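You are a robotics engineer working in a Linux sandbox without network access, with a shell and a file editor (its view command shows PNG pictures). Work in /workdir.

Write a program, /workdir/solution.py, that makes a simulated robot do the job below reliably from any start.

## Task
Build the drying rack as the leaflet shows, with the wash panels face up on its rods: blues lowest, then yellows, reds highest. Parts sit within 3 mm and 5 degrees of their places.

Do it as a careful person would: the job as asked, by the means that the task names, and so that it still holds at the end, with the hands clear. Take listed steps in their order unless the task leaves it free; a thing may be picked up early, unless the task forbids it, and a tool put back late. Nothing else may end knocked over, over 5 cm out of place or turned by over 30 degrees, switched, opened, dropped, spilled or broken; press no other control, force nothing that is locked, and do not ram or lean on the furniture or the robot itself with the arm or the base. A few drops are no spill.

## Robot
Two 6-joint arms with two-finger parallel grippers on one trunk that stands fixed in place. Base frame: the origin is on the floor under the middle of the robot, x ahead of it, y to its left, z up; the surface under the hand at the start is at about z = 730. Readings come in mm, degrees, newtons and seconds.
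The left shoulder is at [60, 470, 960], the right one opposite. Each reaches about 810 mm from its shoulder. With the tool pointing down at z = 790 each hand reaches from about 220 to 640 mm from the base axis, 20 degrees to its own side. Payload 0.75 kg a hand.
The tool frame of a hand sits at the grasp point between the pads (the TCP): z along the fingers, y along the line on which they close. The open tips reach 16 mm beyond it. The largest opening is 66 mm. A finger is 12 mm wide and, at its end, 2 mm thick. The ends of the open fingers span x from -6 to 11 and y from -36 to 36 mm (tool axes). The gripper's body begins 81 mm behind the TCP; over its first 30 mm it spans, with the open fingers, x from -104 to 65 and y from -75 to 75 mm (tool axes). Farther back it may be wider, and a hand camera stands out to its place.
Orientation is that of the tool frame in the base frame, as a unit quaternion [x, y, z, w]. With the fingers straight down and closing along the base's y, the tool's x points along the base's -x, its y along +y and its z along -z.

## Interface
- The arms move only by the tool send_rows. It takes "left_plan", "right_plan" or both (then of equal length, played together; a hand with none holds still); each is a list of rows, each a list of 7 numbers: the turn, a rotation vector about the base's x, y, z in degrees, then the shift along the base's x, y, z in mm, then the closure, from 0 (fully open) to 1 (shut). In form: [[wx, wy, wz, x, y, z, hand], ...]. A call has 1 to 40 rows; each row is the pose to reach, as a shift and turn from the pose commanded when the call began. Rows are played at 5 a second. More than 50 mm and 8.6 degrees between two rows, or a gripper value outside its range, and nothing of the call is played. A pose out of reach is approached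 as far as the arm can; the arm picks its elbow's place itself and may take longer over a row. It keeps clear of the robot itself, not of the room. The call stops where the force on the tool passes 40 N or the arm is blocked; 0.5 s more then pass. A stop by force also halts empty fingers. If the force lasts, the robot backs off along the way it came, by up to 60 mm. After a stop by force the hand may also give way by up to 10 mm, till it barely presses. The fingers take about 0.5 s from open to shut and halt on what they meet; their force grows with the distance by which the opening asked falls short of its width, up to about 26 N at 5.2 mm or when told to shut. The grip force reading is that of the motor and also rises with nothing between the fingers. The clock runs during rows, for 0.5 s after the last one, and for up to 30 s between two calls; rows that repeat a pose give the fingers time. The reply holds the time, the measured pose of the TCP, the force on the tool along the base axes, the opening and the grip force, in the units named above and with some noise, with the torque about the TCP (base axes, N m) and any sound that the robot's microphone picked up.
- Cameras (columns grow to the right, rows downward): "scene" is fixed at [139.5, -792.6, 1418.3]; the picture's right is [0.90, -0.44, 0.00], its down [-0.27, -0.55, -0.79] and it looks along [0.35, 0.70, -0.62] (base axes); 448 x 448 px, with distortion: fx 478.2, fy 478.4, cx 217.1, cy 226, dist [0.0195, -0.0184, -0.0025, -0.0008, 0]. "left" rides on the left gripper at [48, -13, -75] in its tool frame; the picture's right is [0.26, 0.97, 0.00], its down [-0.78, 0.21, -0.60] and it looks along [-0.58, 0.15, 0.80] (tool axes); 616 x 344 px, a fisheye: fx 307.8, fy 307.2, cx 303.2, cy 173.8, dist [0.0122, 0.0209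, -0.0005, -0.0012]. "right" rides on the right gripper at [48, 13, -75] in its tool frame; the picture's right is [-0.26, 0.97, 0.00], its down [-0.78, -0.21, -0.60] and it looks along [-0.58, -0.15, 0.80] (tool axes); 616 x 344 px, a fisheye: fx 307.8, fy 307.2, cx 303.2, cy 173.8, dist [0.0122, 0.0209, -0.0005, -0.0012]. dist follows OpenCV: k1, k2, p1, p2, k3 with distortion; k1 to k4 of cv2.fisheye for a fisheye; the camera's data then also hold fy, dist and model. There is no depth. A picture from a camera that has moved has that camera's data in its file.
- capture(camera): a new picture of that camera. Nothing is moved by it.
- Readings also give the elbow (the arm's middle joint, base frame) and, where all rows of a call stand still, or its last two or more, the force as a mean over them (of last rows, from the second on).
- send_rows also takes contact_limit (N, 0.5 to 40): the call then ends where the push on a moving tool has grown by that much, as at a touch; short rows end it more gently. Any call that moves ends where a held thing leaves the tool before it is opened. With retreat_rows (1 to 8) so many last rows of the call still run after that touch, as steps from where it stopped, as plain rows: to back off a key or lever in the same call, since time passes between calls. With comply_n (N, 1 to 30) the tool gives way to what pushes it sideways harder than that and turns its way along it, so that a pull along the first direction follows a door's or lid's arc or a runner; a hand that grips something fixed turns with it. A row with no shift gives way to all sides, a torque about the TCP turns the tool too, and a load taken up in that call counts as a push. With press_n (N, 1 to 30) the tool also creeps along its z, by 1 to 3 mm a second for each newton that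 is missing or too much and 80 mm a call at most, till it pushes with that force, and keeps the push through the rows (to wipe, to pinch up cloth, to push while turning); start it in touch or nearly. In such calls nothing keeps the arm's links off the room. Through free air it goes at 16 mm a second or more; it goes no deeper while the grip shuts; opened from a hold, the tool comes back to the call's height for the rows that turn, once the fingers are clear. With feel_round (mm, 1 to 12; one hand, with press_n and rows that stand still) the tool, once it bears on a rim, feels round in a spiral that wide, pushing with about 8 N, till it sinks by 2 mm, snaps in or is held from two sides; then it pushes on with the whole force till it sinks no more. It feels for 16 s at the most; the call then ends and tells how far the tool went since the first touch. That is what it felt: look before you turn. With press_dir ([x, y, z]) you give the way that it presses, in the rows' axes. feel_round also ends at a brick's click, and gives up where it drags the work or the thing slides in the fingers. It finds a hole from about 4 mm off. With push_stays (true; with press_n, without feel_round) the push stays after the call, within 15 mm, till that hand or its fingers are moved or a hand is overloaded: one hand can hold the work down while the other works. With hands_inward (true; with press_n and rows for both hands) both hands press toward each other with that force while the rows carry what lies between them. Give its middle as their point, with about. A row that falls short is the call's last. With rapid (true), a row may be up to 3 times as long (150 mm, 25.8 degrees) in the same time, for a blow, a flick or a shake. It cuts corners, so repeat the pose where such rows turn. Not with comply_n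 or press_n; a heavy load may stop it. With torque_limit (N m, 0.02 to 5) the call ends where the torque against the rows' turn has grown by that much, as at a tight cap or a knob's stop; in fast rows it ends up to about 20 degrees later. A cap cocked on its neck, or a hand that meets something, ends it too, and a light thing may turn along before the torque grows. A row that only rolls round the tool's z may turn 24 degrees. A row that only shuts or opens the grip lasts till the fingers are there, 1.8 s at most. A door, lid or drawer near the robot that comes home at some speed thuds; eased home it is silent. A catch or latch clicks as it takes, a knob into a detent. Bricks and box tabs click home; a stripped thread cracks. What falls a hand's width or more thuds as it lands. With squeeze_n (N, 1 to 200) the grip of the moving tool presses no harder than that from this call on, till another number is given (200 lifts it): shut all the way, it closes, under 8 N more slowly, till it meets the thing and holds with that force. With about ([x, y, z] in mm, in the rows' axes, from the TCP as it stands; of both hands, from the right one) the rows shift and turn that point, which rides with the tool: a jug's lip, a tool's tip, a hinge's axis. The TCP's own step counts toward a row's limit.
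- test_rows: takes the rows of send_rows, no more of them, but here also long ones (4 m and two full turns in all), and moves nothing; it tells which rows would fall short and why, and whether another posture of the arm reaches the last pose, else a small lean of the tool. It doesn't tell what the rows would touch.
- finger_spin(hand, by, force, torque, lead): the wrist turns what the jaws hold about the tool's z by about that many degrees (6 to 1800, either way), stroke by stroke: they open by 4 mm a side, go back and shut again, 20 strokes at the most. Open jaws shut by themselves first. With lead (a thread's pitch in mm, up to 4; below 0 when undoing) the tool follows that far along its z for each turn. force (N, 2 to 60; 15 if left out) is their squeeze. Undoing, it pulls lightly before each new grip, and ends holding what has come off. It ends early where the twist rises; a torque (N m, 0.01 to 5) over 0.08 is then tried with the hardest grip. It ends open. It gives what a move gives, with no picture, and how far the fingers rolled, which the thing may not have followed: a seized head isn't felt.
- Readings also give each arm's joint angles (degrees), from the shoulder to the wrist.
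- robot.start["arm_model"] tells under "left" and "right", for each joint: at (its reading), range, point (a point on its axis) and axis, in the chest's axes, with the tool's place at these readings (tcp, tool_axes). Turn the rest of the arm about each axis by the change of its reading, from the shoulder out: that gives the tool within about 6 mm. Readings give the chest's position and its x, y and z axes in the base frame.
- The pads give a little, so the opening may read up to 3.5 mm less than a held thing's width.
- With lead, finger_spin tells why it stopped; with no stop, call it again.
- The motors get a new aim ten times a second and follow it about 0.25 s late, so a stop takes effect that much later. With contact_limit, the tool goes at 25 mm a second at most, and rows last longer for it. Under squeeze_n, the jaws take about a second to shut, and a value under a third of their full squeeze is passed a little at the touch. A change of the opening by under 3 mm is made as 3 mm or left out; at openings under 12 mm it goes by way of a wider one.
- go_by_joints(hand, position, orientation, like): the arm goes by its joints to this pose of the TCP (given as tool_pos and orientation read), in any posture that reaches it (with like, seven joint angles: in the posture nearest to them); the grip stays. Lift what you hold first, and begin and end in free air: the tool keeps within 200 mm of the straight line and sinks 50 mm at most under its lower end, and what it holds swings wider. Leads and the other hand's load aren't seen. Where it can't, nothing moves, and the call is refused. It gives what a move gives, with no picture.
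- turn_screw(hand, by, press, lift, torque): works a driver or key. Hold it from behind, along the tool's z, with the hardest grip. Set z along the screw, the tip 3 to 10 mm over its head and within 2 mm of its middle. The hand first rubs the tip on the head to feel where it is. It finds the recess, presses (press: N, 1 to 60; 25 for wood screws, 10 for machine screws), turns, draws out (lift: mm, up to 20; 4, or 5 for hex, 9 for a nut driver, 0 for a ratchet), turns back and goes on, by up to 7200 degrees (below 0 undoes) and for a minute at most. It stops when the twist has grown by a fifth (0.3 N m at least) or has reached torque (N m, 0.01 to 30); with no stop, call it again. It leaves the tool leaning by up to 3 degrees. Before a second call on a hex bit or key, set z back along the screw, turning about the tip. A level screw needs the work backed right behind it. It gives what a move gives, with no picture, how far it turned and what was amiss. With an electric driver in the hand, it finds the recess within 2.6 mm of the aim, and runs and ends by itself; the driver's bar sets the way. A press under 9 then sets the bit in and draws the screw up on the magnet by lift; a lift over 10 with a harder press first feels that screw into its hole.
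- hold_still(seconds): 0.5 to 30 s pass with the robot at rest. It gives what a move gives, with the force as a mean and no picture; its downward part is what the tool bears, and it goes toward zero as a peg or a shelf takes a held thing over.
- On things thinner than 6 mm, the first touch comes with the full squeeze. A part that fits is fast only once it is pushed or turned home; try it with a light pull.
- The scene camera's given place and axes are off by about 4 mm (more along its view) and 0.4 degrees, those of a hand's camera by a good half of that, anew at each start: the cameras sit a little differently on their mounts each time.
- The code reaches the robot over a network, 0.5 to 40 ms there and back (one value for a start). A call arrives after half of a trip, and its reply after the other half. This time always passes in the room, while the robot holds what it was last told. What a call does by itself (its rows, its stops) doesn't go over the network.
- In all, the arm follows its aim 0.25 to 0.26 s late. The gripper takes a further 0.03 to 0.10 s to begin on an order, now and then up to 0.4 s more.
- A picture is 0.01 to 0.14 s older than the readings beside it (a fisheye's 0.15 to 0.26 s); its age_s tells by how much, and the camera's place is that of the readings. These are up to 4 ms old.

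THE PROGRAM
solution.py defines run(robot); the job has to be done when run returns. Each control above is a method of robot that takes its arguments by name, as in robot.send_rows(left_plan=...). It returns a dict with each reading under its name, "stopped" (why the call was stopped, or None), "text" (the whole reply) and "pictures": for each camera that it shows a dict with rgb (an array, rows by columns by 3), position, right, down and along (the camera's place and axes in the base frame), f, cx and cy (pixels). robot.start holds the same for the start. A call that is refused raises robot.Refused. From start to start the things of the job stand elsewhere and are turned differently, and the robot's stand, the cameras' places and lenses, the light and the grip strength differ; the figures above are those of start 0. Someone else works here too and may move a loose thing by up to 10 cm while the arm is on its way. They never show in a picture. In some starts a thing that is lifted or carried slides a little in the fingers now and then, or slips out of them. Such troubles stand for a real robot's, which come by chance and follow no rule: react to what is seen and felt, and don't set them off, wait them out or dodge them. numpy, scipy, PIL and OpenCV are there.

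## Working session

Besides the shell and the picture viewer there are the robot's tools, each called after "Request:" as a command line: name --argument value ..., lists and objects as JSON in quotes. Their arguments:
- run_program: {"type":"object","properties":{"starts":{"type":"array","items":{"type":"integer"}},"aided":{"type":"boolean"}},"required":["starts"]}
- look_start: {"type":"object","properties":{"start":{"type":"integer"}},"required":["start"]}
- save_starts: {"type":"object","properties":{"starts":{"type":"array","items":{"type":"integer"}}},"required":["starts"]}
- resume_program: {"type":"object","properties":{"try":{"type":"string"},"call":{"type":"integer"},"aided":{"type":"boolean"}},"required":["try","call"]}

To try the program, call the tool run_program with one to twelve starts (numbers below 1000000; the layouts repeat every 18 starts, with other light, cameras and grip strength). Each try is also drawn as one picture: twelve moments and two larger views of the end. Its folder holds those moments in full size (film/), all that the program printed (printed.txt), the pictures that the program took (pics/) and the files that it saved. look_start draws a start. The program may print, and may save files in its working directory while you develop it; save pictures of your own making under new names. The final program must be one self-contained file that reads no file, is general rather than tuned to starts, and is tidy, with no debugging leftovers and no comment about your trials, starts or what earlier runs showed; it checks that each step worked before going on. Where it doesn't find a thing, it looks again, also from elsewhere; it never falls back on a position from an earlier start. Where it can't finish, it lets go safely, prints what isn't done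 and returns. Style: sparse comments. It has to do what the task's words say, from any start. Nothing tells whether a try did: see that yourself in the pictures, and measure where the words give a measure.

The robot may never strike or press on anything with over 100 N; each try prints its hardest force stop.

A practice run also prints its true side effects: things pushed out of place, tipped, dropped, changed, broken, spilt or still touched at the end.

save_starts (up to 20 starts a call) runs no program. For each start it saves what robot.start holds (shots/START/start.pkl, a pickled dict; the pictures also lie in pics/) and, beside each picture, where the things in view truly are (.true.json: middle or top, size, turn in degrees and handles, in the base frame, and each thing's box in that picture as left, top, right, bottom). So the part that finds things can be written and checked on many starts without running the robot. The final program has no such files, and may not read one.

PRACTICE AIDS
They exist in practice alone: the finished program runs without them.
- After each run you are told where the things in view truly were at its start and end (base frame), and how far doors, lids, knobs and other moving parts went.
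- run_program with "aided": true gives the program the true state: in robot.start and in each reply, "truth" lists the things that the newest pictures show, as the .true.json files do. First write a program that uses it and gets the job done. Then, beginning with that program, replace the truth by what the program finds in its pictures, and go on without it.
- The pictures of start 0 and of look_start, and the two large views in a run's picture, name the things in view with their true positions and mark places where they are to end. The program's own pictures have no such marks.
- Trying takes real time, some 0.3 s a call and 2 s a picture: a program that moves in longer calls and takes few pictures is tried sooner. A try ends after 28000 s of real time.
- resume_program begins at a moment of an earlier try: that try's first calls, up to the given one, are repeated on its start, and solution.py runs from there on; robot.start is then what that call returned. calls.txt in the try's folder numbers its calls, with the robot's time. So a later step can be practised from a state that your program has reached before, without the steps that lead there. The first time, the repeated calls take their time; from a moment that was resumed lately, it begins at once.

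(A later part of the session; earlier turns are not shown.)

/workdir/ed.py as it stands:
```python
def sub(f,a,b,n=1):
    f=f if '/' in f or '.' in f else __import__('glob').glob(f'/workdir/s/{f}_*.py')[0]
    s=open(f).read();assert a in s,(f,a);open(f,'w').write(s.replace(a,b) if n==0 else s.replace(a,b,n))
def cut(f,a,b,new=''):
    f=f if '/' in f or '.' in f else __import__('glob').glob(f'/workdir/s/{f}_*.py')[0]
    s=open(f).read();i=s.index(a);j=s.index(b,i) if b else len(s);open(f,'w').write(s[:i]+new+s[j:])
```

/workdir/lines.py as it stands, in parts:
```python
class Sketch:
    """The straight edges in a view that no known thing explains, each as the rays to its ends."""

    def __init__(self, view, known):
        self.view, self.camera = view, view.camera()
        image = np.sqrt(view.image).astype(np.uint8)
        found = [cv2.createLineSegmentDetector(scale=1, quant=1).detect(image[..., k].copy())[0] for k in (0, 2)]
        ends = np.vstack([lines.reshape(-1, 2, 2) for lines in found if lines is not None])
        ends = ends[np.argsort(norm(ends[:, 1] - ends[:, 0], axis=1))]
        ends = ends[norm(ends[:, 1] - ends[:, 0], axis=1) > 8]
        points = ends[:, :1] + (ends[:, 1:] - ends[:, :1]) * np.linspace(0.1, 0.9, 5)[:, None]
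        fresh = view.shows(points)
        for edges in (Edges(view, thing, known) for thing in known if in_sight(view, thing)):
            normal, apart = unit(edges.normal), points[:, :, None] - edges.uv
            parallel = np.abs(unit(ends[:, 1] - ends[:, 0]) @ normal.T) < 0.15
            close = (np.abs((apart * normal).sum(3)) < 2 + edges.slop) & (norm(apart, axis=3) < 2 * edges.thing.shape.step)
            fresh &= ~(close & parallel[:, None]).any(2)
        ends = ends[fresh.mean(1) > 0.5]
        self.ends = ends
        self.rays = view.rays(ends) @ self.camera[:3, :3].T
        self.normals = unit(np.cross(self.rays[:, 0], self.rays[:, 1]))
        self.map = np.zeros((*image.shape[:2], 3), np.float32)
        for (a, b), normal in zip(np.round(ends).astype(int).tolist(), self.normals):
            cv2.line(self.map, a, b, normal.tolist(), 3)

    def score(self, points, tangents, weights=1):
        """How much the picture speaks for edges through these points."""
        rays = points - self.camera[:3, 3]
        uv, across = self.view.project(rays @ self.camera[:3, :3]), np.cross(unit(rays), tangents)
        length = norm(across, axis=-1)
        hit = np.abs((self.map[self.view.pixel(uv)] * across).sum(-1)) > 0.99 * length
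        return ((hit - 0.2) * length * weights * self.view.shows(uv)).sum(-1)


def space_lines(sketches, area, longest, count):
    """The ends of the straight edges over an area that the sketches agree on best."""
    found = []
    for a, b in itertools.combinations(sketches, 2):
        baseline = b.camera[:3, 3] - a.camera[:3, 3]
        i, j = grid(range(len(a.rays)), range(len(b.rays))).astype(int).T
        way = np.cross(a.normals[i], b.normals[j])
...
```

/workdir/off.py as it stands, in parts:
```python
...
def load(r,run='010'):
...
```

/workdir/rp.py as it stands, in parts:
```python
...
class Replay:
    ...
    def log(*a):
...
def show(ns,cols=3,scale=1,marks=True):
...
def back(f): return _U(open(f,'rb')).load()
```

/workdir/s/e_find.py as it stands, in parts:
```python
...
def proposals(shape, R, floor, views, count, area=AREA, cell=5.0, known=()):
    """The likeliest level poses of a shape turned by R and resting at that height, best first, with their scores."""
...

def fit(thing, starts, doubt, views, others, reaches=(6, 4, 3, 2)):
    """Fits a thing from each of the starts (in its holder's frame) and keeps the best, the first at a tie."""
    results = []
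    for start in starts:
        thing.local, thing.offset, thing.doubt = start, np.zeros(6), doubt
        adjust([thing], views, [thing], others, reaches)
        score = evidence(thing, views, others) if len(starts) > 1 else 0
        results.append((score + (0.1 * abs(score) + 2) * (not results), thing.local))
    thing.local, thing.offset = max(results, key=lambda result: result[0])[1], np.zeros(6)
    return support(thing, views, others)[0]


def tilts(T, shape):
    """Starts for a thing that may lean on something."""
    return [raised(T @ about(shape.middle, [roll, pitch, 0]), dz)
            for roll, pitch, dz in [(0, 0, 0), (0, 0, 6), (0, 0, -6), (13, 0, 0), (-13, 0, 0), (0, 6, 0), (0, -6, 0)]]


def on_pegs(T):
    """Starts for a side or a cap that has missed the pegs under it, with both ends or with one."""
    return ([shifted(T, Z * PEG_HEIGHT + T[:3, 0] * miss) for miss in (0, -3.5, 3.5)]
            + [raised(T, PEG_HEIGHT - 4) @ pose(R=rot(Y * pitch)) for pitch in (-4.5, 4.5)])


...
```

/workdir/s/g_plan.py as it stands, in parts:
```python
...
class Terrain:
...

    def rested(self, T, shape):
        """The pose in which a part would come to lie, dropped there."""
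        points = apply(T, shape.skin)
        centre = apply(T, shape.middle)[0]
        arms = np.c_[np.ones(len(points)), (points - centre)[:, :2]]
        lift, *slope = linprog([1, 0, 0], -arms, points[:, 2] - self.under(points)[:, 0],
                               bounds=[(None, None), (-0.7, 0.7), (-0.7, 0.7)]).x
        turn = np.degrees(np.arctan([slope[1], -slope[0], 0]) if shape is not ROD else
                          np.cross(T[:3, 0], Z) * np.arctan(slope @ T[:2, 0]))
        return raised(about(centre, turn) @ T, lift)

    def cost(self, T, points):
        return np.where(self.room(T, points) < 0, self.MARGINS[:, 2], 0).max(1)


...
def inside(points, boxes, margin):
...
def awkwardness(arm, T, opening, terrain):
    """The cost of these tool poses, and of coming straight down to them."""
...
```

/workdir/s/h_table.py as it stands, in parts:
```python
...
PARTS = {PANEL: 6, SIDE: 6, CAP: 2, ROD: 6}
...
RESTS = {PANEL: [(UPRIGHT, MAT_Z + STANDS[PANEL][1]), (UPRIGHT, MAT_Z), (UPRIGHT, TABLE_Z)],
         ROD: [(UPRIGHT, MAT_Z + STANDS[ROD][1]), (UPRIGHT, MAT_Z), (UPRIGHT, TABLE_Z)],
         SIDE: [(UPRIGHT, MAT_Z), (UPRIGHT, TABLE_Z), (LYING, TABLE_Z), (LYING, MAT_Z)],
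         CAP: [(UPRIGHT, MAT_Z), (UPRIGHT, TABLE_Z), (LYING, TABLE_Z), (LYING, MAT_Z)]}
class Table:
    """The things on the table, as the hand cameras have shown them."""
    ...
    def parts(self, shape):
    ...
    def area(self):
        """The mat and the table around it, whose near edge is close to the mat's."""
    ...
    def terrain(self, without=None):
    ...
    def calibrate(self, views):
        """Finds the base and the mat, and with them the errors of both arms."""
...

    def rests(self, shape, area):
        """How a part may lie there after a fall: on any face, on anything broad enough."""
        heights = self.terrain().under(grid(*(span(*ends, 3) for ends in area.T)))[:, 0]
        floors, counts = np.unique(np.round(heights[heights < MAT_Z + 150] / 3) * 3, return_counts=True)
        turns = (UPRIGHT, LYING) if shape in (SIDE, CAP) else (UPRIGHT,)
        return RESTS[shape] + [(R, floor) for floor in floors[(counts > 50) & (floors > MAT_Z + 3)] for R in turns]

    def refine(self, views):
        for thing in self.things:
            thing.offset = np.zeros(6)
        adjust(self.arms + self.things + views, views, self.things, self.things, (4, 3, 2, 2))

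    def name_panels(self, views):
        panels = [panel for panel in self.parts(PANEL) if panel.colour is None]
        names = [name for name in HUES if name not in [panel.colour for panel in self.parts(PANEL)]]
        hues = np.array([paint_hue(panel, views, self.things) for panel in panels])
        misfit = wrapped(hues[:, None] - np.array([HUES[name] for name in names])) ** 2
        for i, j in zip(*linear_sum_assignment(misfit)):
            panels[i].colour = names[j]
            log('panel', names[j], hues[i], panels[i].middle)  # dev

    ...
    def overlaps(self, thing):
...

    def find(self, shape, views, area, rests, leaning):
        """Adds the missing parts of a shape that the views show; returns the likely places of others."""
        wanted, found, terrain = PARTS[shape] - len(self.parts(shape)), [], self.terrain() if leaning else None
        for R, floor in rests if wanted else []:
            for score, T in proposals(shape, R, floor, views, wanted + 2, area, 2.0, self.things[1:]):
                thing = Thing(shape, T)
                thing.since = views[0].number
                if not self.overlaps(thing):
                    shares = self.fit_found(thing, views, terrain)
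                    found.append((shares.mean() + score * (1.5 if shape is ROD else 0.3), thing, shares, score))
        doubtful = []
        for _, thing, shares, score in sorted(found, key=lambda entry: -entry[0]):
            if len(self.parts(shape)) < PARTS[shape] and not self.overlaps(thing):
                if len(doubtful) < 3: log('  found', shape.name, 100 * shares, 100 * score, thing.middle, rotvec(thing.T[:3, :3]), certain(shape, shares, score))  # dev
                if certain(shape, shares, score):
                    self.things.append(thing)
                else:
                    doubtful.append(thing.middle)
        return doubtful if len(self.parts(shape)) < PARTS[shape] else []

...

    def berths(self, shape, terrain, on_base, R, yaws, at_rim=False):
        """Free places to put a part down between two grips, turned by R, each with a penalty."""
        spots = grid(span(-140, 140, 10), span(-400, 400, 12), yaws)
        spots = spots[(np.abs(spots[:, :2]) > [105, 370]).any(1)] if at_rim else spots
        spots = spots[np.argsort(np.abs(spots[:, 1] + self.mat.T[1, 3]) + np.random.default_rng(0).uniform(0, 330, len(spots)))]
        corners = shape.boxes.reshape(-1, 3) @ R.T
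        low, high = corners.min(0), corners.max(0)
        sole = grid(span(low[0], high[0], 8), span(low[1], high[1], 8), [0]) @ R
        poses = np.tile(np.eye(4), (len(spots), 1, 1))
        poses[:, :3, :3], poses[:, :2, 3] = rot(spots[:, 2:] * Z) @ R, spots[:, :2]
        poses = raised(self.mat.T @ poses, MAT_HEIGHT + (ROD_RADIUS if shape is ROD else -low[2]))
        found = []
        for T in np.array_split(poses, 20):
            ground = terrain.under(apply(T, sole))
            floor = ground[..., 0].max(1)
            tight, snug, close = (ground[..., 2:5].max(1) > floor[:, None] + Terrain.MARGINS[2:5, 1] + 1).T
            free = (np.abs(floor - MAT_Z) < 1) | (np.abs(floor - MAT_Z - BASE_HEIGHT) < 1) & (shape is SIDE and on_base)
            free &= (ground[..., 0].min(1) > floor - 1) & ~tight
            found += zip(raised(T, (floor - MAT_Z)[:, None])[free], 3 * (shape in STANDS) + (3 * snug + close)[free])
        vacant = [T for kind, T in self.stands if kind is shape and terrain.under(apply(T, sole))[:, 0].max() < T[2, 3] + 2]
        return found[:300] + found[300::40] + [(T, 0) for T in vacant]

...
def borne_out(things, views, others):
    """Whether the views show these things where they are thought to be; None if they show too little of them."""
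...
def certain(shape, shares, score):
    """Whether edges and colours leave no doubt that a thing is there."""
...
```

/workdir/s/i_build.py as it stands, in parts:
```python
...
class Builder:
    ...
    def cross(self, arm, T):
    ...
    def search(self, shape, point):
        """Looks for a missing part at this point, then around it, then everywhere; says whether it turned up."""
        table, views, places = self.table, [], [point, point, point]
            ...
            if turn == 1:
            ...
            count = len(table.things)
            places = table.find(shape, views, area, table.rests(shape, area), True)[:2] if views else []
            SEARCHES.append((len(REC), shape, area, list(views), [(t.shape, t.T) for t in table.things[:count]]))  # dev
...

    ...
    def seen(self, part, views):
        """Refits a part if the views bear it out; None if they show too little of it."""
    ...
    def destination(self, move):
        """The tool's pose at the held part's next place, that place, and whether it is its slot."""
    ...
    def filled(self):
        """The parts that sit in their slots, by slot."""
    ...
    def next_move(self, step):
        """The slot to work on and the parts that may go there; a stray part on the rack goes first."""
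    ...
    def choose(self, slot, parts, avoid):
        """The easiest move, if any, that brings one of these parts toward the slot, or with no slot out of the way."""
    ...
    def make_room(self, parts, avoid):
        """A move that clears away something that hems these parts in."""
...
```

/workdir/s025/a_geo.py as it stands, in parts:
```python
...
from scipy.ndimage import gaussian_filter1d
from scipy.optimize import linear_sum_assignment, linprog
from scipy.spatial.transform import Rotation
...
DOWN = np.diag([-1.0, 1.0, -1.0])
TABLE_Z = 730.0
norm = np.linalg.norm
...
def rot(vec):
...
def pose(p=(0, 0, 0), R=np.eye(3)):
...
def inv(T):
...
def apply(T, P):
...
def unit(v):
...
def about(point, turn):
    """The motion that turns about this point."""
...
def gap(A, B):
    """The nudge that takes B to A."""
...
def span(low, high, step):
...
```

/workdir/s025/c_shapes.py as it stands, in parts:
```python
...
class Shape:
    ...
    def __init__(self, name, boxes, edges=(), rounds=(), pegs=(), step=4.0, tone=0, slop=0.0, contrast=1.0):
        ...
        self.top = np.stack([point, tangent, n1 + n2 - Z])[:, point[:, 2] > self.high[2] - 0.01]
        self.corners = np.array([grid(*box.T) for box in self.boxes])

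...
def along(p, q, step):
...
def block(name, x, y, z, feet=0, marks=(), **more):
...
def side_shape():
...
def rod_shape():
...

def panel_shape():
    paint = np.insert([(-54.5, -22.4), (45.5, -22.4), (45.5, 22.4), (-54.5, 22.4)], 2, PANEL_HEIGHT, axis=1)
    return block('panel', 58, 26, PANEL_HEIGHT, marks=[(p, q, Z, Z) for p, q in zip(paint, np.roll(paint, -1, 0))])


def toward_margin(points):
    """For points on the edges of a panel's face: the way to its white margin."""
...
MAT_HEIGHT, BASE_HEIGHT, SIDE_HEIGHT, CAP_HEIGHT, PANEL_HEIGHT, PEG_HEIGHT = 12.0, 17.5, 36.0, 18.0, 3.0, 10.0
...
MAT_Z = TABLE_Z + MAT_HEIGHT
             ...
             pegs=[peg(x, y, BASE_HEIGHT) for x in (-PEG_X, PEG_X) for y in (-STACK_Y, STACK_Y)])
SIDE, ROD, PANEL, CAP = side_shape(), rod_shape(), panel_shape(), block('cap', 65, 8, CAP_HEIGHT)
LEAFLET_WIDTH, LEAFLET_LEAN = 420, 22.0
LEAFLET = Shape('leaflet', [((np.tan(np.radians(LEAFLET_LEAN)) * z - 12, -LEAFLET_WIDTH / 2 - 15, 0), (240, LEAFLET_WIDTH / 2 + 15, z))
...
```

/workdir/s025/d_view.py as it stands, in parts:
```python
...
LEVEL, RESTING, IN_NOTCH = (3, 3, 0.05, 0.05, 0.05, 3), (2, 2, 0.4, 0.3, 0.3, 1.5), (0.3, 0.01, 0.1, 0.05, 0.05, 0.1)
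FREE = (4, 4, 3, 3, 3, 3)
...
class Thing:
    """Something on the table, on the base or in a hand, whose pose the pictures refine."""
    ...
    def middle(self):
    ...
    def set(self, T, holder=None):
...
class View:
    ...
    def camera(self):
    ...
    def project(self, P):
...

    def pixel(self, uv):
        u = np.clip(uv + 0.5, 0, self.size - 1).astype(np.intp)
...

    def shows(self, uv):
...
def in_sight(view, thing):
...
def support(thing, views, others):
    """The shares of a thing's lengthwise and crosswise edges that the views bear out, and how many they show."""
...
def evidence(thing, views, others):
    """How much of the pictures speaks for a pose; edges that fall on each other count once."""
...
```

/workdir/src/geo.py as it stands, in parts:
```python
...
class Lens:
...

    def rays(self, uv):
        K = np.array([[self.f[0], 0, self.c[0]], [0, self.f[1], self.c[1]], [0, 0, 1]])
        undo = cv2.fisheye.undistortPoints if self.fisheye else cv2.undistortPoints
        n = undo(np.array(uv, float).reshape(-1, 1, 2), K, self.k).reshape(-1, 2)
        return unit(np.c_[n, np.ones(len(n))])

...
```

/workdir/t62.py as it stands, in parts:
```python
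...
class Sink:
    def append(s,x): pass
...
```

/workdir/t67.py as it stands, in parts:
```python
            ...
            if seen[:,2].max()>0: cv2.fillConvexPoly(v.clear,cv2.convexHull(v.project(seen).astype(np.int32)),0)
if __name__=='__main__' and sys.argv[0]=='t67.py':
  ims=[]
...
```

View /workdir/v/a.png

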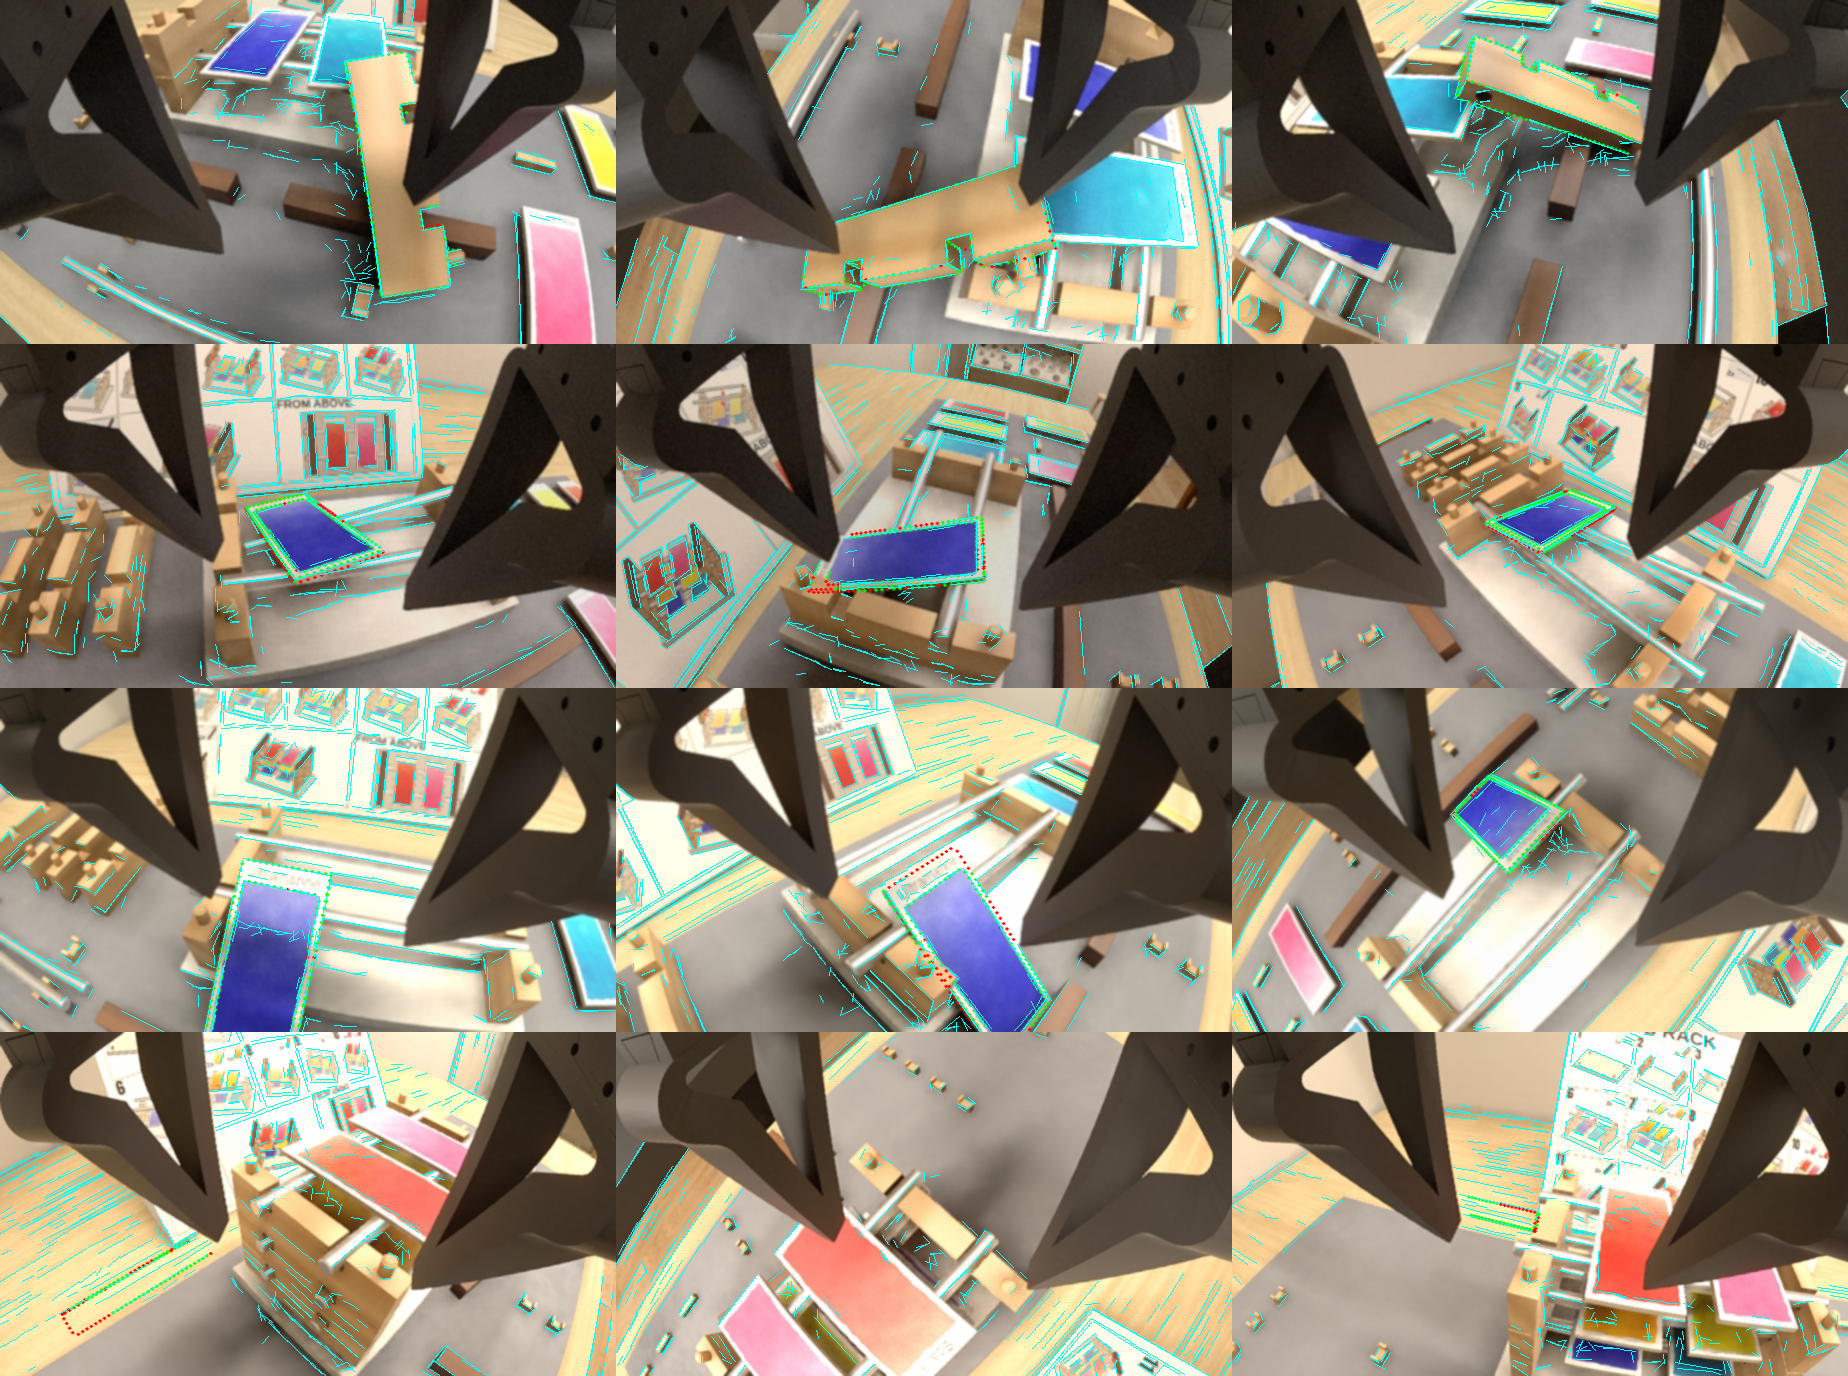

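```bash
cd /workdir && export OMP_NUM_THREADS=1 && cat > e12.py <<'E'
from ed import *
sub('d','''    def pixel(self, uv):''','''    def rays(self, uv):
        flat = cv2.fisheye.undistortPoints(((uv - self.c) / self.f).reshape(1, -1, 2), np.eye(3), np.array(self.dist[:4]))
        return unit(np.insert(flat.reshape(uv.shape), 2, 1, axis=-1))

    def pixel(self, uv):''')
sub('c','''        self.corners = np.array''','''        self.wire = self.samples if len(boxes) > 1 or not rounds else np.array([(p, X, Y, -Y) for p in along(*rounds[0][:2], step)])
        self.corners = np.array''')
sub('c','self.wire = self.samples if len(boxes) > 1 or not rounds else np.array([(p, X, Y, -Y) for p in along(*rounds[0][:2], step)])',
 'self.wire = np.array([(point, X, Y, -Y) for p, q, _ in rounds for point in along(p, q, step)]) if rounds else self.samples')
sub('e','''def fit(thing, starts''','''class Sketch:
    """The straight edges in a view that no known thing explains, each as the rays to its ends."""

    def __init__(self, view, known):
        self.view, self.camera = view, view.camera()
        image = np.sqrt(view.image).astype(np.uint8)
        found = [cv2.createLineSegmentDetector(scale=1, quant=1).detect(image[..., k].copy())[0] for k in (0, 2)]
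        ends = np.vstack([lines.reshape(-1, 2, 2) for lines in found if lines is not None])
        lengths = norm(ends[:, 1] - ends[:, 0], axis=1)
        ends = ends[[k for k in np.argsort(lengths) if lengths[k] > 8]]
        points = np.linspace(ends[:, 0], ends[:, 1], 7, axis=1)[:, 1:-1]
        fresh = view.shows(points)
        for edges in (Edges(view, thing, known) for thing in known if in_sight(view, thing)):
            normal, apart = unit(edges.normal), points[:, :, None] - edges.uv
            parallel = np.abs(unit(ends[:, 1] - ends[:, 0]) @ normal.T) < 0.15
            close = (np.abs((apart * normal).sum(3)) < 2 + edges.slop) & (norm(apart, axis=3) < 2 * edges.thing.shape.step)
            fresh &= ~(close & parallel[:, None]).any(2)
        ends = ends[fresh.mean(1) > 0.5]
        self.rays = view.rays(ends) @ self.camera[:3, :3].T
        self.normals = unit(np.cross(self.rays[:, 0], self.rays[:, 1]))
        self.map = np.zeros(image.shape, np.float32)
        for (a, b), normal in zip(np.round(ends).astype(int).tolist(), self.normals):
            cv2.line(self.map, a, b, normal.tolist(), 3)

    def score(self, points, tangents, weights=1):
        """How much the picture speaks for edges through these points."""
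        rays = points - self.camera[:3, 3]
        uv, across = self.view.project(rays @ self.camera[:3, :3]), np.cross(unit(rays), tangents)
        length = norm(across, axis=-1)
        hit = np.abs((self.map[self.view.pixel(uv)] * across).sum(-1)) > 0.99 * length
        return ((hit - 0.2) * length * weights * self.view.shows(uv)).sum(-1)

    def meet(self, other):
        """Where the ends of each edge here lie on the plane of each edge of the other sketch."""
        eye = self.camera[:3, 3]
        depth = other.normals @ (other.camera[:3, 3] - eye) / (self.rays @ other.normals.T + 1e-9)
        return eye + self.rays[:, None] * np.clip(depth, 0, 2000).transpose(0, 2, 1)[..., None]


def space_lines(sketches, area, longest, known):
    """The ends of the straight edges over an area, and off the known things, that the sketches agree on best."""
    found = [np.zeros((0, 2, 3))]
    for a, b in itertools.combinations(sketches, 2):
        if norm((a.camera - b.camera)[:3, 3]) < 320:
            ends = np.concatenate([a.meet(b), b.meet(a).swapaxes(0, 1)], 2)
            good = ((ends > np.r_[area[0], TABLE_Z - 3]) & (ends < np.r_[area[1], MAT_Z + 190])).all((2, 3))
            ends, way = ends[good], np.cross(a.normals[:, None], b.normals)[good]
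            at = (ends * unit(way)[:, None]).sum(2)
            shared = np.ptp(at[:, :2], axis=1) + np.ptp(at[:, 2:], axis=1) - np.ptp(at, axis=1)
            good = (norm(way, axis=1) > 0.15) & (shared > 12) & (np.ptp(at, axis=1) < longest + 8)
            found.append(np.take_along_axis(ends[good], at[good].argsort(1)[:, [0, 3], None], 1))
    ends = np.vstack(found)
    ends = ends[ends[..., 2].max(1) > TABLE_Z + 5]
    for thing in known:
        ends = ends[~inside(apply(inv(thing.T), ends.reshape(-1, 3)), thing.shape.body, 1.5).reshape(-1, 2).all(1)]
    points, way = np.linspace(ends[:, 0], ends[:, 1], 12, axis=1), ends[:, 1:] - ends[:, :1]
    scores = sum(sketch.score(points, unit(way)) for sketch in sketches) * norm(way[:, 0], axis=1) ** 0.5
    best = []
    for line in ends[np.argsort(-scores)[:800]]:
        if len(best) < 40 and all(norm(np.cross(line - p, unit(q - p)), axis=1).max() > 2.5 for p, q in best):
            best.append(line)
    return best


def leaning_poses(shape, views, area, known):
    """The likeliest poses of a shape however it lies: each has a long edge on a line that several views show."""
    def best(poses, wire, count):
        points, tangents, total = apply(poses, wire[:, 0]), wire[:, 1] @ poses[:, :3, :3].swapaxes(1, 2), np.zeros(len(poses))
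        for sketch in sketches:
            if norm(sketch.camera[:3, 3] - poses[0, :3, 3]) < 350:
                to_eye = (sketch.camera[:3, 3] - poses[:, None, :3, 3]) @ poses[:, :3, :3] - wire[:, 0]
                total += sketch.score(points, tangents, (to_eye[:, :, None] * wire[:, 2:]).sum(3).max(2) > 0)
        return total.max(), poses[np.argsort(-total)[:count]]

    sketches, found = [Sketch(view, known) for view in views], []
    long = shape.wire[np.abs(shape.wire[:, 1, 0]) > 0.9]
    turns = np.array([pose(R=rot(X * roll)) @ pose((0, -y, -z))
                      for roll in range(0, 360, 4) for y, z in np.unique(long[:, 0, 1:], axis=0)])
    for p, q in space_lines(sketches, area, 2 * shape.high[0], known):
        way, half = unit(q - p), norm(q - p) / 2
        side = unit(np.cross(Z + 1e-3, way))
        frame = pose((p + q) / 2, np.stack([way, side, np.cross(way, side)], 1))
        rolled = best(frame @ turns, long[np.abs(long[:, 0, 0]) < half + 10][::3], 4)[1]
        slides = np.array([pose(X * x) for x in span(half - shape.high[0] - 4, shape.high[0] - half + 4, 2)])
        found.append(best((rolled[:, None] @ slides).reshape(-1, 4, 4), shape.wire[::2], 1))
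    return [poses[0] for _, poses in sorted(found, key=lambda entry: -entry[0])[:10]]


def fit(thing, starts''')
E
python e12.py && cat > t78.py <<'E'
exec(open('rp.py').read())
QUIET=True
# hide known parts from saved states and find them again by lines
for f in sys.argv[1:]:
    B,shape,where,views=back('st/'+f+'.pkl');tb=B.table;views=views[:3]
    for p in list(tb.things[2:]):
        if sum(support(p,[v],tb.things)[1].sum()>25 and norm(v.camera()[:3,3]-p.middle)<280 for v in views)<2 or not borne_out([p],views,tb.things): continue
        known=[t for t in tb.things if t is not p];area=p.middle[:2]+[[-150],[150]];t0=time.time();R=[]
        for T in leaning_poses(p.shape,views,area,known+tb.fixtures):
            t=Thing(p.shape,T);t.since=views[0].number;sh=fit(t,[T],FREE,views,known,(9,7,5,4,3,2,2));R.append((evidence(t,views,known),t,sh))
        R.sort(key=lambda r:-r[0]);ok=[norm(t.middle-p.middle)<6 for e,t,sh in R]
        bad=[(e,t,sh) for (e,t,sh) in R if norm(t.middle-p.middle)>20]
        print(f[1:],p.shape.name,'OK ' if ok and ok[0] else 'rank%d'%ok.index(True) if any(ok) else 'NONE','%.0fs'%(time.time()-t0),'true',100*support(p,views,tb.things)[0],*([R[0][0],100*R[0][2],R[0][1].middle-p.middle] if R else []),'| far',*([max(100*b[2].min() for b in bad).round()] if bad else []))
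E
(python t78.py s020_start45_627 s022_start51_583 f024_start65_750 > o1.txt 2>&1 &); python t78.py s020_start44_265 s020_start37_919 s022_start45_64 s020_start50_375 2>&1 | cut -c1-130; sleep 10; cut -c1-130 o1.txt
```

```text
020_start44_265 side NONE 3s true [92.9 64.6] 51.0 [52.2 39.2] [ 28.7 126.4  -4.7] | far 49.0
020_start44_265 side OK  3s true [49.5 77.3] 270.5 [87.1 84.6] [-0.3 -0.6  0.6] | far 46.0
020_start44_265 cap NONE 3s true [96.8 94.4] 59.5 [63.2 38.8] [ 136.3 -142.    31.9] | far 39.0
020_start37_919 rod OK  1s true [101.7  86.9] 172.5 [103.8 101.1] [-0.5 -0.8  0.5] | far 99.0
022_start45_64 side OK  3s true [92.4 86.6] 366.5 [94.6 87.1] [ 0.1 -0.1 -0. ] | far 82.0
022_start45_64 side OK  3s true [95.6 80.1] 338.5 [96.  82.4] [-0.  -0.  -0.1] | far 78.0
022_start45_64 side OK  3s true [90.1 91.7] 183.0 [90.1 92.4] [-0.1 -0.1  0. ] | far 44.0
022_start45_64 side OK  3s true [93.1 90. ] 323.5 [97.6 89.5] [ 0.   0.1 -0.1] | far 82.0
022_start45_64 rod NONE 1s true [131.6  76.3] 116.5 [119.   98.6] [85.4 21.  12.3] | far 123.0
022_start45_64 rod OK  2s true [130.5  92.3] 143.0 [129.6  77.3] [ 1.  -1.3  2.5] | far 111.0
022_start45_64 rod NONE 2s true [130.5  64.7] 116.5 [119.   98.6] [45.6 20.7 12.3] | far 123.0
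020_start50_375 rod OK  1s true [113.1  93.9] 237.0 [116.3 101.2] [-0.5  0.2 -0.6] | far 120.0
020_start50_375 rod NONE 1s true [111.2 119.4] 234.0 [122.1  65.4] [80.9 12.3 -9.2] | far 120.0
020_start50_375 rod NONE 1s true [129.1 119.4] 234.0 [122.1  65.4] [120.8  12.5  -9.2] | far 120.0
020_start45_627 panel OK  2s true [72.9 77. ] 154.5 [83.3 85. ] [ 0.1 -0.4  0.3] | far 59.0
020_start45_627 cap OK  2s true [54.4 80. ] 110.5 [52.3 96. ] [ 0.3  0.  -0.5] | far 59.0
020_start45_627 cap OK  2s true [96.8 78.6] 118.0 [92.6 92.5] [0.2 0.7 1.8] | far 59.0
020_start45_627 rod OK  2s true [123.2 103.1] 144.5 [121.6  96.9] [-0.6 -2.1 -0.5] | far 30.0
020_start45_627 rod NONE 2s true [121.3 117.9] 106.5 [128.  50.] [118.3  -2.7 -40.7] | far 93.0
020_start45_627 side rank3 3s true [60.6 56.9] 335.5 [96.2 89.4] [-96.5  11.5   5.7] | far 89.0
022_start51_583 side NONE 3s true [70.4 57.4] 70.5 [69.3 31.9] [ 27.1  65.6 -33.4] | far 39.0
022_start51_583 rod OK  2s true [91.5 66.6] 151.0 [99.  98.4] [ 0.7 -1.6 -2.4] | far 128.0
022_start51_583 rod rank1 2s true [128.9  76. ] 214.0 [122.9  58.3] [ 0.9 10.5 -1.7] | far 67.0
024_start65_750 side NONE 2s true [79.2 82.5] 107.0 [83.4 59.7] [163.4 102.2 -10.3] | far 64.0
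```

```bash
cd /workdir && export OMP_NUM_THREADS=1 && python - <<'E'
from ed import *
sub('e','< 2 + edges.slop) &','< 2 + 5 * edges.slop) &')
E
cat > t78.py <<'E'
exec(open('rp.py').read())
QUIET=True
def fresh(t,sk,known):
    h=n=0;per=[]
    for s in sk:
        if in_sight(s.view,t):
            e=Edges(s.view,t,known)
            if e.lengthwise.sum()>8:
                k=s.map[s.view.pixel(e.uv[e.lengthwise])];hit=(np.abs(k@t.T[:3,0])<.1)&k.any(1);h+=hit.sum();n+=len(hit);per.append(int(100*hit.mean()))
    return per
for f in sys.argv[1:]:
    B,shape,where,views=back('st/'+f+'.pkl');tb=B.table;views=views[:3];ALL=list(tb.things)
    for p in [None]+ALL[2:]:
        tb.things=ALL
        if p and (p.shape is not ROD or sum(support(p,[v],ALL)[1].sum()>25 and norm(v.camera()[:3,3]-p.middle)<280 for v in views)<2 or not borne_out([p],views,ALL)): continue
        known=tb.things=[t for t in ALL if t is not p];c=p.middle if p else where if np.ndim(where)==1 else where.mean(0);area=c[:2]+[[-150],[150]];R=[];sk=[Sketch(v,known) for v in views]
        for T in leaning_poses(ROD,views,area,known+tb.fixtures):
            t=Thing(ROD,T);t.since=views[0].number;sh=fit(t,[T],FREE,views,known,(9,7,5,4,3,2,2))
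            if not tb.overlaps(t) and sh.min()>.53 and sh.mean()>.66: R.append((evidence(t,views,known),t,sh))
        R.sort(key=lambda r:-r[0]);out=[];seen=[]
        for e,t,sh in R:
            if any(norm(t.middle-m)<6 for m in seen): continue
            seen.append(t.middle);d=np.abs(apply(inv(p.T),t.middle)[0]) if p else np.ones(3)*99
            out.append('%s %d %d/%d %s'%('TRUE' if norm(d)<6 else 'slid%d'%d[0] if norm(d[1:])<4 else 'off%d'%norm(d[1:]),e,*(100*sh),fresh(t,sk,known)))
        print(f[1:],'|',' | '.join(out[:4]))
E
(python t78.py s020_start45_627 s022_start51_583 f024_start65_750 > o1.txt 2>&1 &); python t78.py s020_start44_265 s020_start37_919 s022_start45_64 s020_start50_375 2>&1 | cut -c1-190; sleep 5; cut -c1-190 o1.txt
```

```text
020_start44_265 | off140 155 127/63 [73, 86, 100] | off140 138 119/67 [71, 82, 100] | off140 134 116/62 [71, 62, 98] | off140 105 106/79 [68, 36, 100]
020_start37_919 | off140 151 99/108 [71, 26, 48] | off140 105 83/71 [48, 39, 2] | off140 102 81/73 [42, 47, 28] | off140 33 59/84 [0, 24, 55]
020_start37_919 | TRUE 172 103/101 [44, 75, 70] | off33 151 99/108 [71, 26, 48] | off6 106 86/64 [51, 72, 31]
022_start45_64 | off140 27 60/100 [50, 41, 25] | off140 26 60/100 [34, 42, 23] | off140 19 53/96 [29, 1, 39]
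022_start45_64 | off99 45 93/78 [35, 13, 2] | off145 22 65/106 [9, 7]
022_start45_64 | TRUE 143 129/77 [51, 55, 53] | TRUE 141 130/107 [55, 57, 50] | off13 116 119/98 [53, 50, 30] | off18 102 111/117 [52, 52, 11]
022_start45_64 | off87 26 60/100 [34, 42, 23] | off82 24 57/100 [43, 3, 29]
020_start50_375 | off140 234 122/65 [77, 31, 48] | off140 228 120/120 [72, 52, 50] | off140 128 89/89 [75, 39, 35] | off140 128 88/59 [55, 50, 3]
020_start50_375 | TRUE 237 116/101 [90, 53, 63] | off41 234 122/65 [77, 31, 48] | off39 227 119/134 [71, 53, 50]
020_start50_375 | off81 234 122/65 [77, 31, 48] | off79 228 120/120 [72, 52, 50] | off79 128 89/89 [75, 39, 35] | off80 128 88/59 [55, 50, 3]
020_start50_375 | off121 234 122/65 [77, 31, 48] | off119 228 120/120 [72, 52, 50] | off119 128 89/89 [75, 39, 35] | off120 128 88/59 [55, 50, 3]
020_start45_627 | 
020_start45_627 | TRUE 144 121/96 [41, 66, 71] | off11 109 105/62 [56, 46, 48] | off7 54 75/59 [54, 35, 15]
020_start45_627 | off127 95 129/76 [57, 100] | off134 59 92/99 [85, 74] | off113 58 93/82 [55, 61] | off65 46 78/116 [22, 50]
022_start51_583 | off140 72 82/53 [36, 89, 43]
022_start51_583 | TRUE 151 98/98 [41, 66, 60] | off9 113 89/60 [47, 20, 67] | TRUE 83 77/61 [38, 46, 51]
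022_start51_583 | slid10 214 122/58 [53, 91, 83] | TRUE 213 124/135 [53, 98, 73] | TRUE 203 119/120 [53, 97, 70] | off9 143 102/77 [65, 74, 91]
024_start65_750 | off140 105 103/70 [97, 50, 50] | off140 64 81/78 [60, 81, 18] | off140 54 78/62 [66, 50, 50]
```

```bash
cd /workdir && export OMP_NUM_THREADS=1 && cp -r s s025b && cat > e13.py <<'E'
from ed import *
cut('h','    def rests(self','    def refine(')
cut('h','    def find(self, shape','    def berths(','''    def find(self, shape, views, area, thorough):
        """Adds the missing parts of a shape that the views show; returns the likely places of others."""
        wanted, found, doubtful = PARTS[shape] - len(self.parts(shape)), [], []
        if not wanted:
            return []
        for R, floor in RESTS[shape] if thorough else RESTS[shape][:1]:
            for score, T in proposals(shape, R, floor, views, wanted + 2, area, 2.0, self.things[1:]):
                if not self.overlaps(Thing(shape, T)):
                    thing, shares = self.fitted(shape, T, LEVEL, views)
                    found.append((shares.mean() + score * (1.5 if shape is ROD else 0.3), thing, certain(shape, shares, score)))
        for T in leaning_poses(shape, views, area, self.things + self.fixtures) if thorough else []:
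            thing, shares = self.fitted(shape, T, FREE, views)
            sure = shares.min() > (0.85 if shape is ROD else 0.68) and evidence(thing, views, self.things) > 90
            found.append((shares.mean() + 1.1 * (shape is ROD), thing, sure))
        for _, thing, sure in sorted(found, key=lambda entry: -entry[0]):
            if len(self.parts(shape)) < PARTS[shape] and not self.overlaps(thing):
                if len(doubtful) < 3 or sure: log('  found', shape.name, 100 * support(thing, views, self.things)[0], 100 * _, thing.middle, thing.T[:3, 2], thing.doubt is FREE, 'sure' * int(sure))  # dev
                if sure:
                    self.things.append(thing)
                elif all(norm(thing.middle - place) > 40 for place in doubtful):
                    doubtful.append(thing.middle)
        return doubtful[:2] if len(self.parts(shape)) < PARTS[shape] else []

    def fitted(self, shape, T, doubt, views):
        """A new thing fitted from this pose, and its support; at a tie, a panel has its label at the far end."""
        thing = Thing(shape, T)
        thing.since = views[0].number
        starts = [T, T @ about(PAINT.mean(0), Z * 180)] if shape is PANEL else [T]
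        reaches = (9, 7, 5, 4, 3, 2, 2) if doubt is FREE else (6, 4, 3, 2)
        return thing, fit(thing, sorted(starts, key=lambda T: -T[0, 0]), doubt, views, self.things, reaches)

    def find_all(self, views, area):
        """The plain cases first, so that they no longer hide the hard ones."""
        for shape in PARTS:
            self.find(shape, views, area, False)
        return [place for shape in PARTS for place in self.find(shape, views, area, True)]

''')
cut('e','def tilts(','def on_pegs(')
cut('g','    def rested(','    def cost(')
sub('a','linear_sum_assignment, linprog','linear_sum_assignment')
sub('c','''def panel_shape():
    paint = np.insert([(-54.5, -22.4), (45.5, -22.4), (45.5, 22.4), (-54.5, 22.4)], 2, PANEL_HEIGHT, axis=1)
    return block('panel', 58, 26, PANEL_HEIGHT, marks=[(p, q, Z, Z) for p, q in zip(paint, np.roll(paint, -1, 0))])


''','')
sub('c','''SIDE, ROD, PANEL, CAP = side_shape(), rod_shape(), panel_shape(), block('cap', 65, 8, CAP_HEIGHT)
''','''SIDE, ROD, CAP = side_shape(), rod_shape(), block('cap', 65, 8, CAP_HEIGHT)
PAINT = np.insert([(-54.5, -22.4), (45.5, -22.4), (45.5, 22.4), (-54.5, 22.4)], 2, PANEL_HEIGHT, axis=1)
PANEL = block('panel', 58, 26, PANEL_HEIGHT, marks=[(p, q, Z, Z) for p, q in zip(PAINT, np.roll(PAINT, -1, 0))])
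''')
sub('i','table.find(shape, views, area, table.rests(shape, area), True)[:2] if views','table.find(shape, views, area, True) if views')
E
python e13.py && cat > t79.py <<'E'
exec(open('rp.py').read())
for f in sys.argv[1:]:
    B,shape,where,views=back(f);tb=B.table;area=where if np.ndim(where)==2 else np.clip(where[:2]+[[-150],[150]],*tb.area())
    QUIET=True;n=len(tb.things);t0=time.time();d=tb.find(shape,views,area,True)
    print(f[3:-4],shape.name,len(views),'%.0fs'%(time.time()-t0),*[(str(t.middle)+str(t.T[:3,2])+str(100*support(t,views,tb.things)[0])+' lines'*(t.doubt is FREE)) for t in tb.things[n:]],*np.round(d))
E
(python t79.py st/s02*.pkl st/f024_start65*.pkl st/f024_start63*.pkl > o1.txt 2>&1 &); python t79.py st/f024_start5*.pkl 2>&1 | cut -c1-150; sleep 5; cut -c1-150 o1.txt
```

```text
f024_start57_730 cap 3 4s [684.   5. 941.] [707. 113. 738.]
f024_start57_742 cap 8 9s [402.6  66.1 751. ][-0. -0.  1.][89.  90.2]
f024_start59_1005 cap 3 2s [332.7  -8.  750. ][-0.  1.  0.][77.9 80.8]
f024_start59_1018 cap 8 7s [332.7  -8.2 750. ][-0.  1.  0.][77.9 62.9]
f024_start59_1266 cap 3 3s [344.5  70.7 750.1][ 0.3 -0.9  0. ][75.  77.1]
f024_start59_1286 cap 3 2s [344.9  77.  750. ][-0.3  1.   0. ][68.7 90.5]
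f024_start59_1330 cap 3 3s [503.7  41.6 887.3][ 0.  1. -0.][81.8 81.2] lines
f024_start59_1344 cap 8 9s [503.8  41.8 887.3][-0. -1. -0.][74.4 76.7] lines
f024_start59_1580 panel 8 13s [413.1 -34.5 789.8][-0.8 -0.1  0.6][79.9 89.4] lines [507. -80. 870.] [638.   5. 732.]
f024_start59_960 cap 3 4s [592. 136. 792.] [565. 128. 826.]
f024_start59_975 cap 6 7s [331.8  -8.3 750. ][ 0. -1. -0.][97.7 82. ]
f024_start59_987 cap 11 11s [332.3  -8.5 750. ][ 0. -1. -0.][98.4 81.2]
s020_start37_919 rod 3 2s [434.4 189.8 746. ][-0.4  0.1  0.9][ 99.3 108.3] lines
s020_start44_265 panel 8 14s [569.7  37.6 782.8][0.3 0.1 0.9][78.5 81.1] lines
s020_start45_627 side 8 9s [ 352.8 -123.6  783.4][ 0.3 -0.9  0.2][93.7 80.5] lines
s020_start50_375 rod 3 2s [465.  344.8 753.5][ 0. -0.  1.][116.4 128.2]
s022_start45_64 side 3 4s [451.7 351.5 760. ][ 0. -0.  1.][92.5 81. ]
s022_start51_583 panel 8 12s [491.  115.7 776.3][-0.6 -0.   0.8][90.7 89.8] lines
f024_start65_1075 cap 3 2s [517.1 303.3 750. ][-0.  1. -0.][90.  87.2]
f024_start65_1100 cap 3 2s [517.5 300.  750. ][-0.  1. -0.][89.2 89.7]
f024_start65_1241 cap 3 4s [512.6 159.5 750. ][-0.  1. -0.][93.  96.1]
f024_start65_651 cap 3 4s [506.3  83.2 874.9][ 0.  -1.  -0.1][81.4 97.1] lines
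f024_start65_750 cap 3 2s [515.9 218.8 750. ][0.5 0.9 0. ][89.6 75. ]
f024_start65_771 cap 3 2s [513.2 211.  750. ][ 0.5  0.8 -0. ][93.8 73.5]
f024_start63_714 cap 3 3s [426.4 172.5 751. ][-0. -0.  1.][66.4 75.5]
```

```bash
cd /workdir && export OMP_NUM_THREADS=1 && cat > t80.py <<'E'
exec(open('off.py').read())
for r in [int(a) for a in sys.argv[1:]]:
    arms,views,truth=load(r);tb=Table(arms);QUIET=True;t0=time.time();tb.calibrate(views);t1=time.time()
    d=tb.find_all(views,tb.area())
    print(r,'%.0f+%.0fs'%(t1-t0,time.time()-t1),[len(tb.parts(s)) for s in PARTS],*np.round(d),*[t.shape.name+str(t.middle)+str(t.T[:3,2])+str(100*support(t,views,tb.things)[0]) for t in tb.things[2:] if t.doubt is FREE],[round(t.T[0,0],1) for t in tb.parts(PANEL)],flush=True)
E
(python t80.py 0 19 38 61 > o1.txt 2>&1 &); python t80.py 80 100 120 140 161 2>&1 | sed 's/np.float64//g' | cut -c1-220; sleep 5; sed 's/np.float64//g' o1.txt | cut -c1-220
```

```text
80 1+30s [6, 6, 2, 6] [(1.0), (1.0), (1.0), (1.0), (1.0), (1.0)]
100 1+28s [6, 6, 2, 6] [(1.0), (1.0), (1.0), (1.0), (1.0), (1.0)]
120 1+9s [6, 6, 2, 6] [(1.0), (1.0), (1.0), (1.0), (1.0), (1.0)]
140 1+28s [6, 6, 2, 6] [(1.0), (1.0), (1.0), (1.0), (1.0), (1.0)]
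161 1+28s [6, 5, 2, 6] [505. 460. 760.] [255. 282. 750.] [(1.0), (1.0), (1.0), (1.0), (1.0), (1.0)]
0 1+31s [6, 6, 2, 6] [(1.0), (1.0), (1.0), (1.0), (1.0), (1.0)]
19 1+26s [6, 6, 2, 6] [(1.0), (1.0), (1.0), (1.0), (1.0), (1.0)]
38 1+27s [6, 6, 2, 6] [(1.0), (1.0), (1.0), (1.0), (1.0), (1.0)]
61 1+9s [6, 6, 2, 6] [(1.0), (1.0), (1.0), (1.0), (1.0), (1.0)]
```

```bash
cd /workdir && export OMP_NUM_THREADS=1 && cat > t81.py <<'E'
sys_argv=__import__('sys').argv;sys_argv.append('lib')
exec(open('rp.py').read())
def dry(B,n=4):
    out=[]
    try:
        while (step:=next((s for s in B.steps if any(x not in B.filled() for x in s)),None)) and len(out)<n:
            slot,parts=B.next_move(step);m=B.choose(slot,parts,[]) or B.make_room(parts,[]);arm,part,grasp=m.arm,m.part,m.grasp
            part.local=part.local@m.symmetry;m.origin=part.T@m.lean@grasp.pose,part.T;c=awkwardness(arm,m.origin[0][None],grasp.opening,B.table.terrain(part))[0];was=part.middle
            part.holder,part.local,arm.load=arm,inv(grasp.pose),part
            tool,T,final=B.destination(m);arm.load=None;part.set(T)
            g=gap(grasp.pose,pose(R=DOWN));out.append('%s %s %s x%d z%s cost%.0f%s;'%(arm.name,part.shape.name,np.round(was),g[0],m.origin[0][:3,2],c,'' if final else ' berth'))
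    except Stuck as e: out.append(repr(e))
    return out
if __name__=='__main__':
  for f in sys.argv[1:-1]:
    B,shape,where,views=back(f);tb=B.table;area=where if np.ndim(where)==2 else np.clip(where[:2]+[[-150],[150]],*tb.area())
    QUIET=True;tb.find(shape,views,area,True);tb.name_panels(views)
    for a in B.arms: a.load=None
    print(f[3:-4],tb.things[-1].middle,*dry(B,2),flush=True)
E
python t81.py st/s020_start44_265.pkl st/s020_start45_627.pkl st/s022_start51_583.pkl st/f024_start59_1580.pkl st/f024_start65_651.pkl st/f024_start59_1330.pkl st/s020_start37_919.pkl 2>&1 | cut -c1-260
```

```text
s020_start44_265 [569.7  37.6 782.8] right rod [525.  -0. 789.] x-24 z[ 0.4  0.2 -0.9] cost2 berth; right rod [581.  -3. 789.] x-25 z[ 0.4  0.4 -0.8] cost3 berth;
s020_start45_627 [ 352.8 -123.6  783.4] right side [ 353. -124.  783.] x3 z[-0.1  0.9 -0.5] cost8; right rod [249. -46. 753.] x0 z[-0.2  0.2 -1. ] cost5;
s022_start51_583 [491.  115.7 776.3] left rod [525.  69. 789.] x25 z[ 0.4 -0.2 -0.9] cost2; left panel [491. 116. 776.] x-18 z[ 0.8  0.  -0.6] cost8;
f024_start59_1580 [413.1 -34.5 789.8] right rod [536. -50. 861.] x-24 z[ 0.4  0.2 -0.9] cost2 berth; left rod [480. -47. 861.] x0 z[ 0.4 -0.4 -0.8] cost3 berth;
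f024_start65_651 [506.3  83.2 874.9] left cap [506.  83. 875.] x-2 z[ 0.3  0.1 -1. ] cost3 berth; right cap [391. -73. 751.] x-39 z[-0.   0.2 -1. ] cost1 berth;
Traceback (most recent call last):
  File "/workdir/t81.py", line 19, in <module>
    print(f[3:-4],tb.things[-1].middle,*dry(B,2),flush=True)
                                        ~~~^^^^^
  File "/workdir/t81.py", line 7, in dry
    slot,parts=B.next_move(step);m=B.choose(slot,parts,[]) or B.make_room(parts,[]);arm,part,grasp=m.arm,m.part,m.grasp
                                                              ~~~~~~~~~~~^^^^^^^^^^
  File "s/i_build.py", line 549, in make_room
    points = np.vstack([apply(part.T, part.shape.skin) for part in parts])
ValueError: need at least one array to concatenate
```

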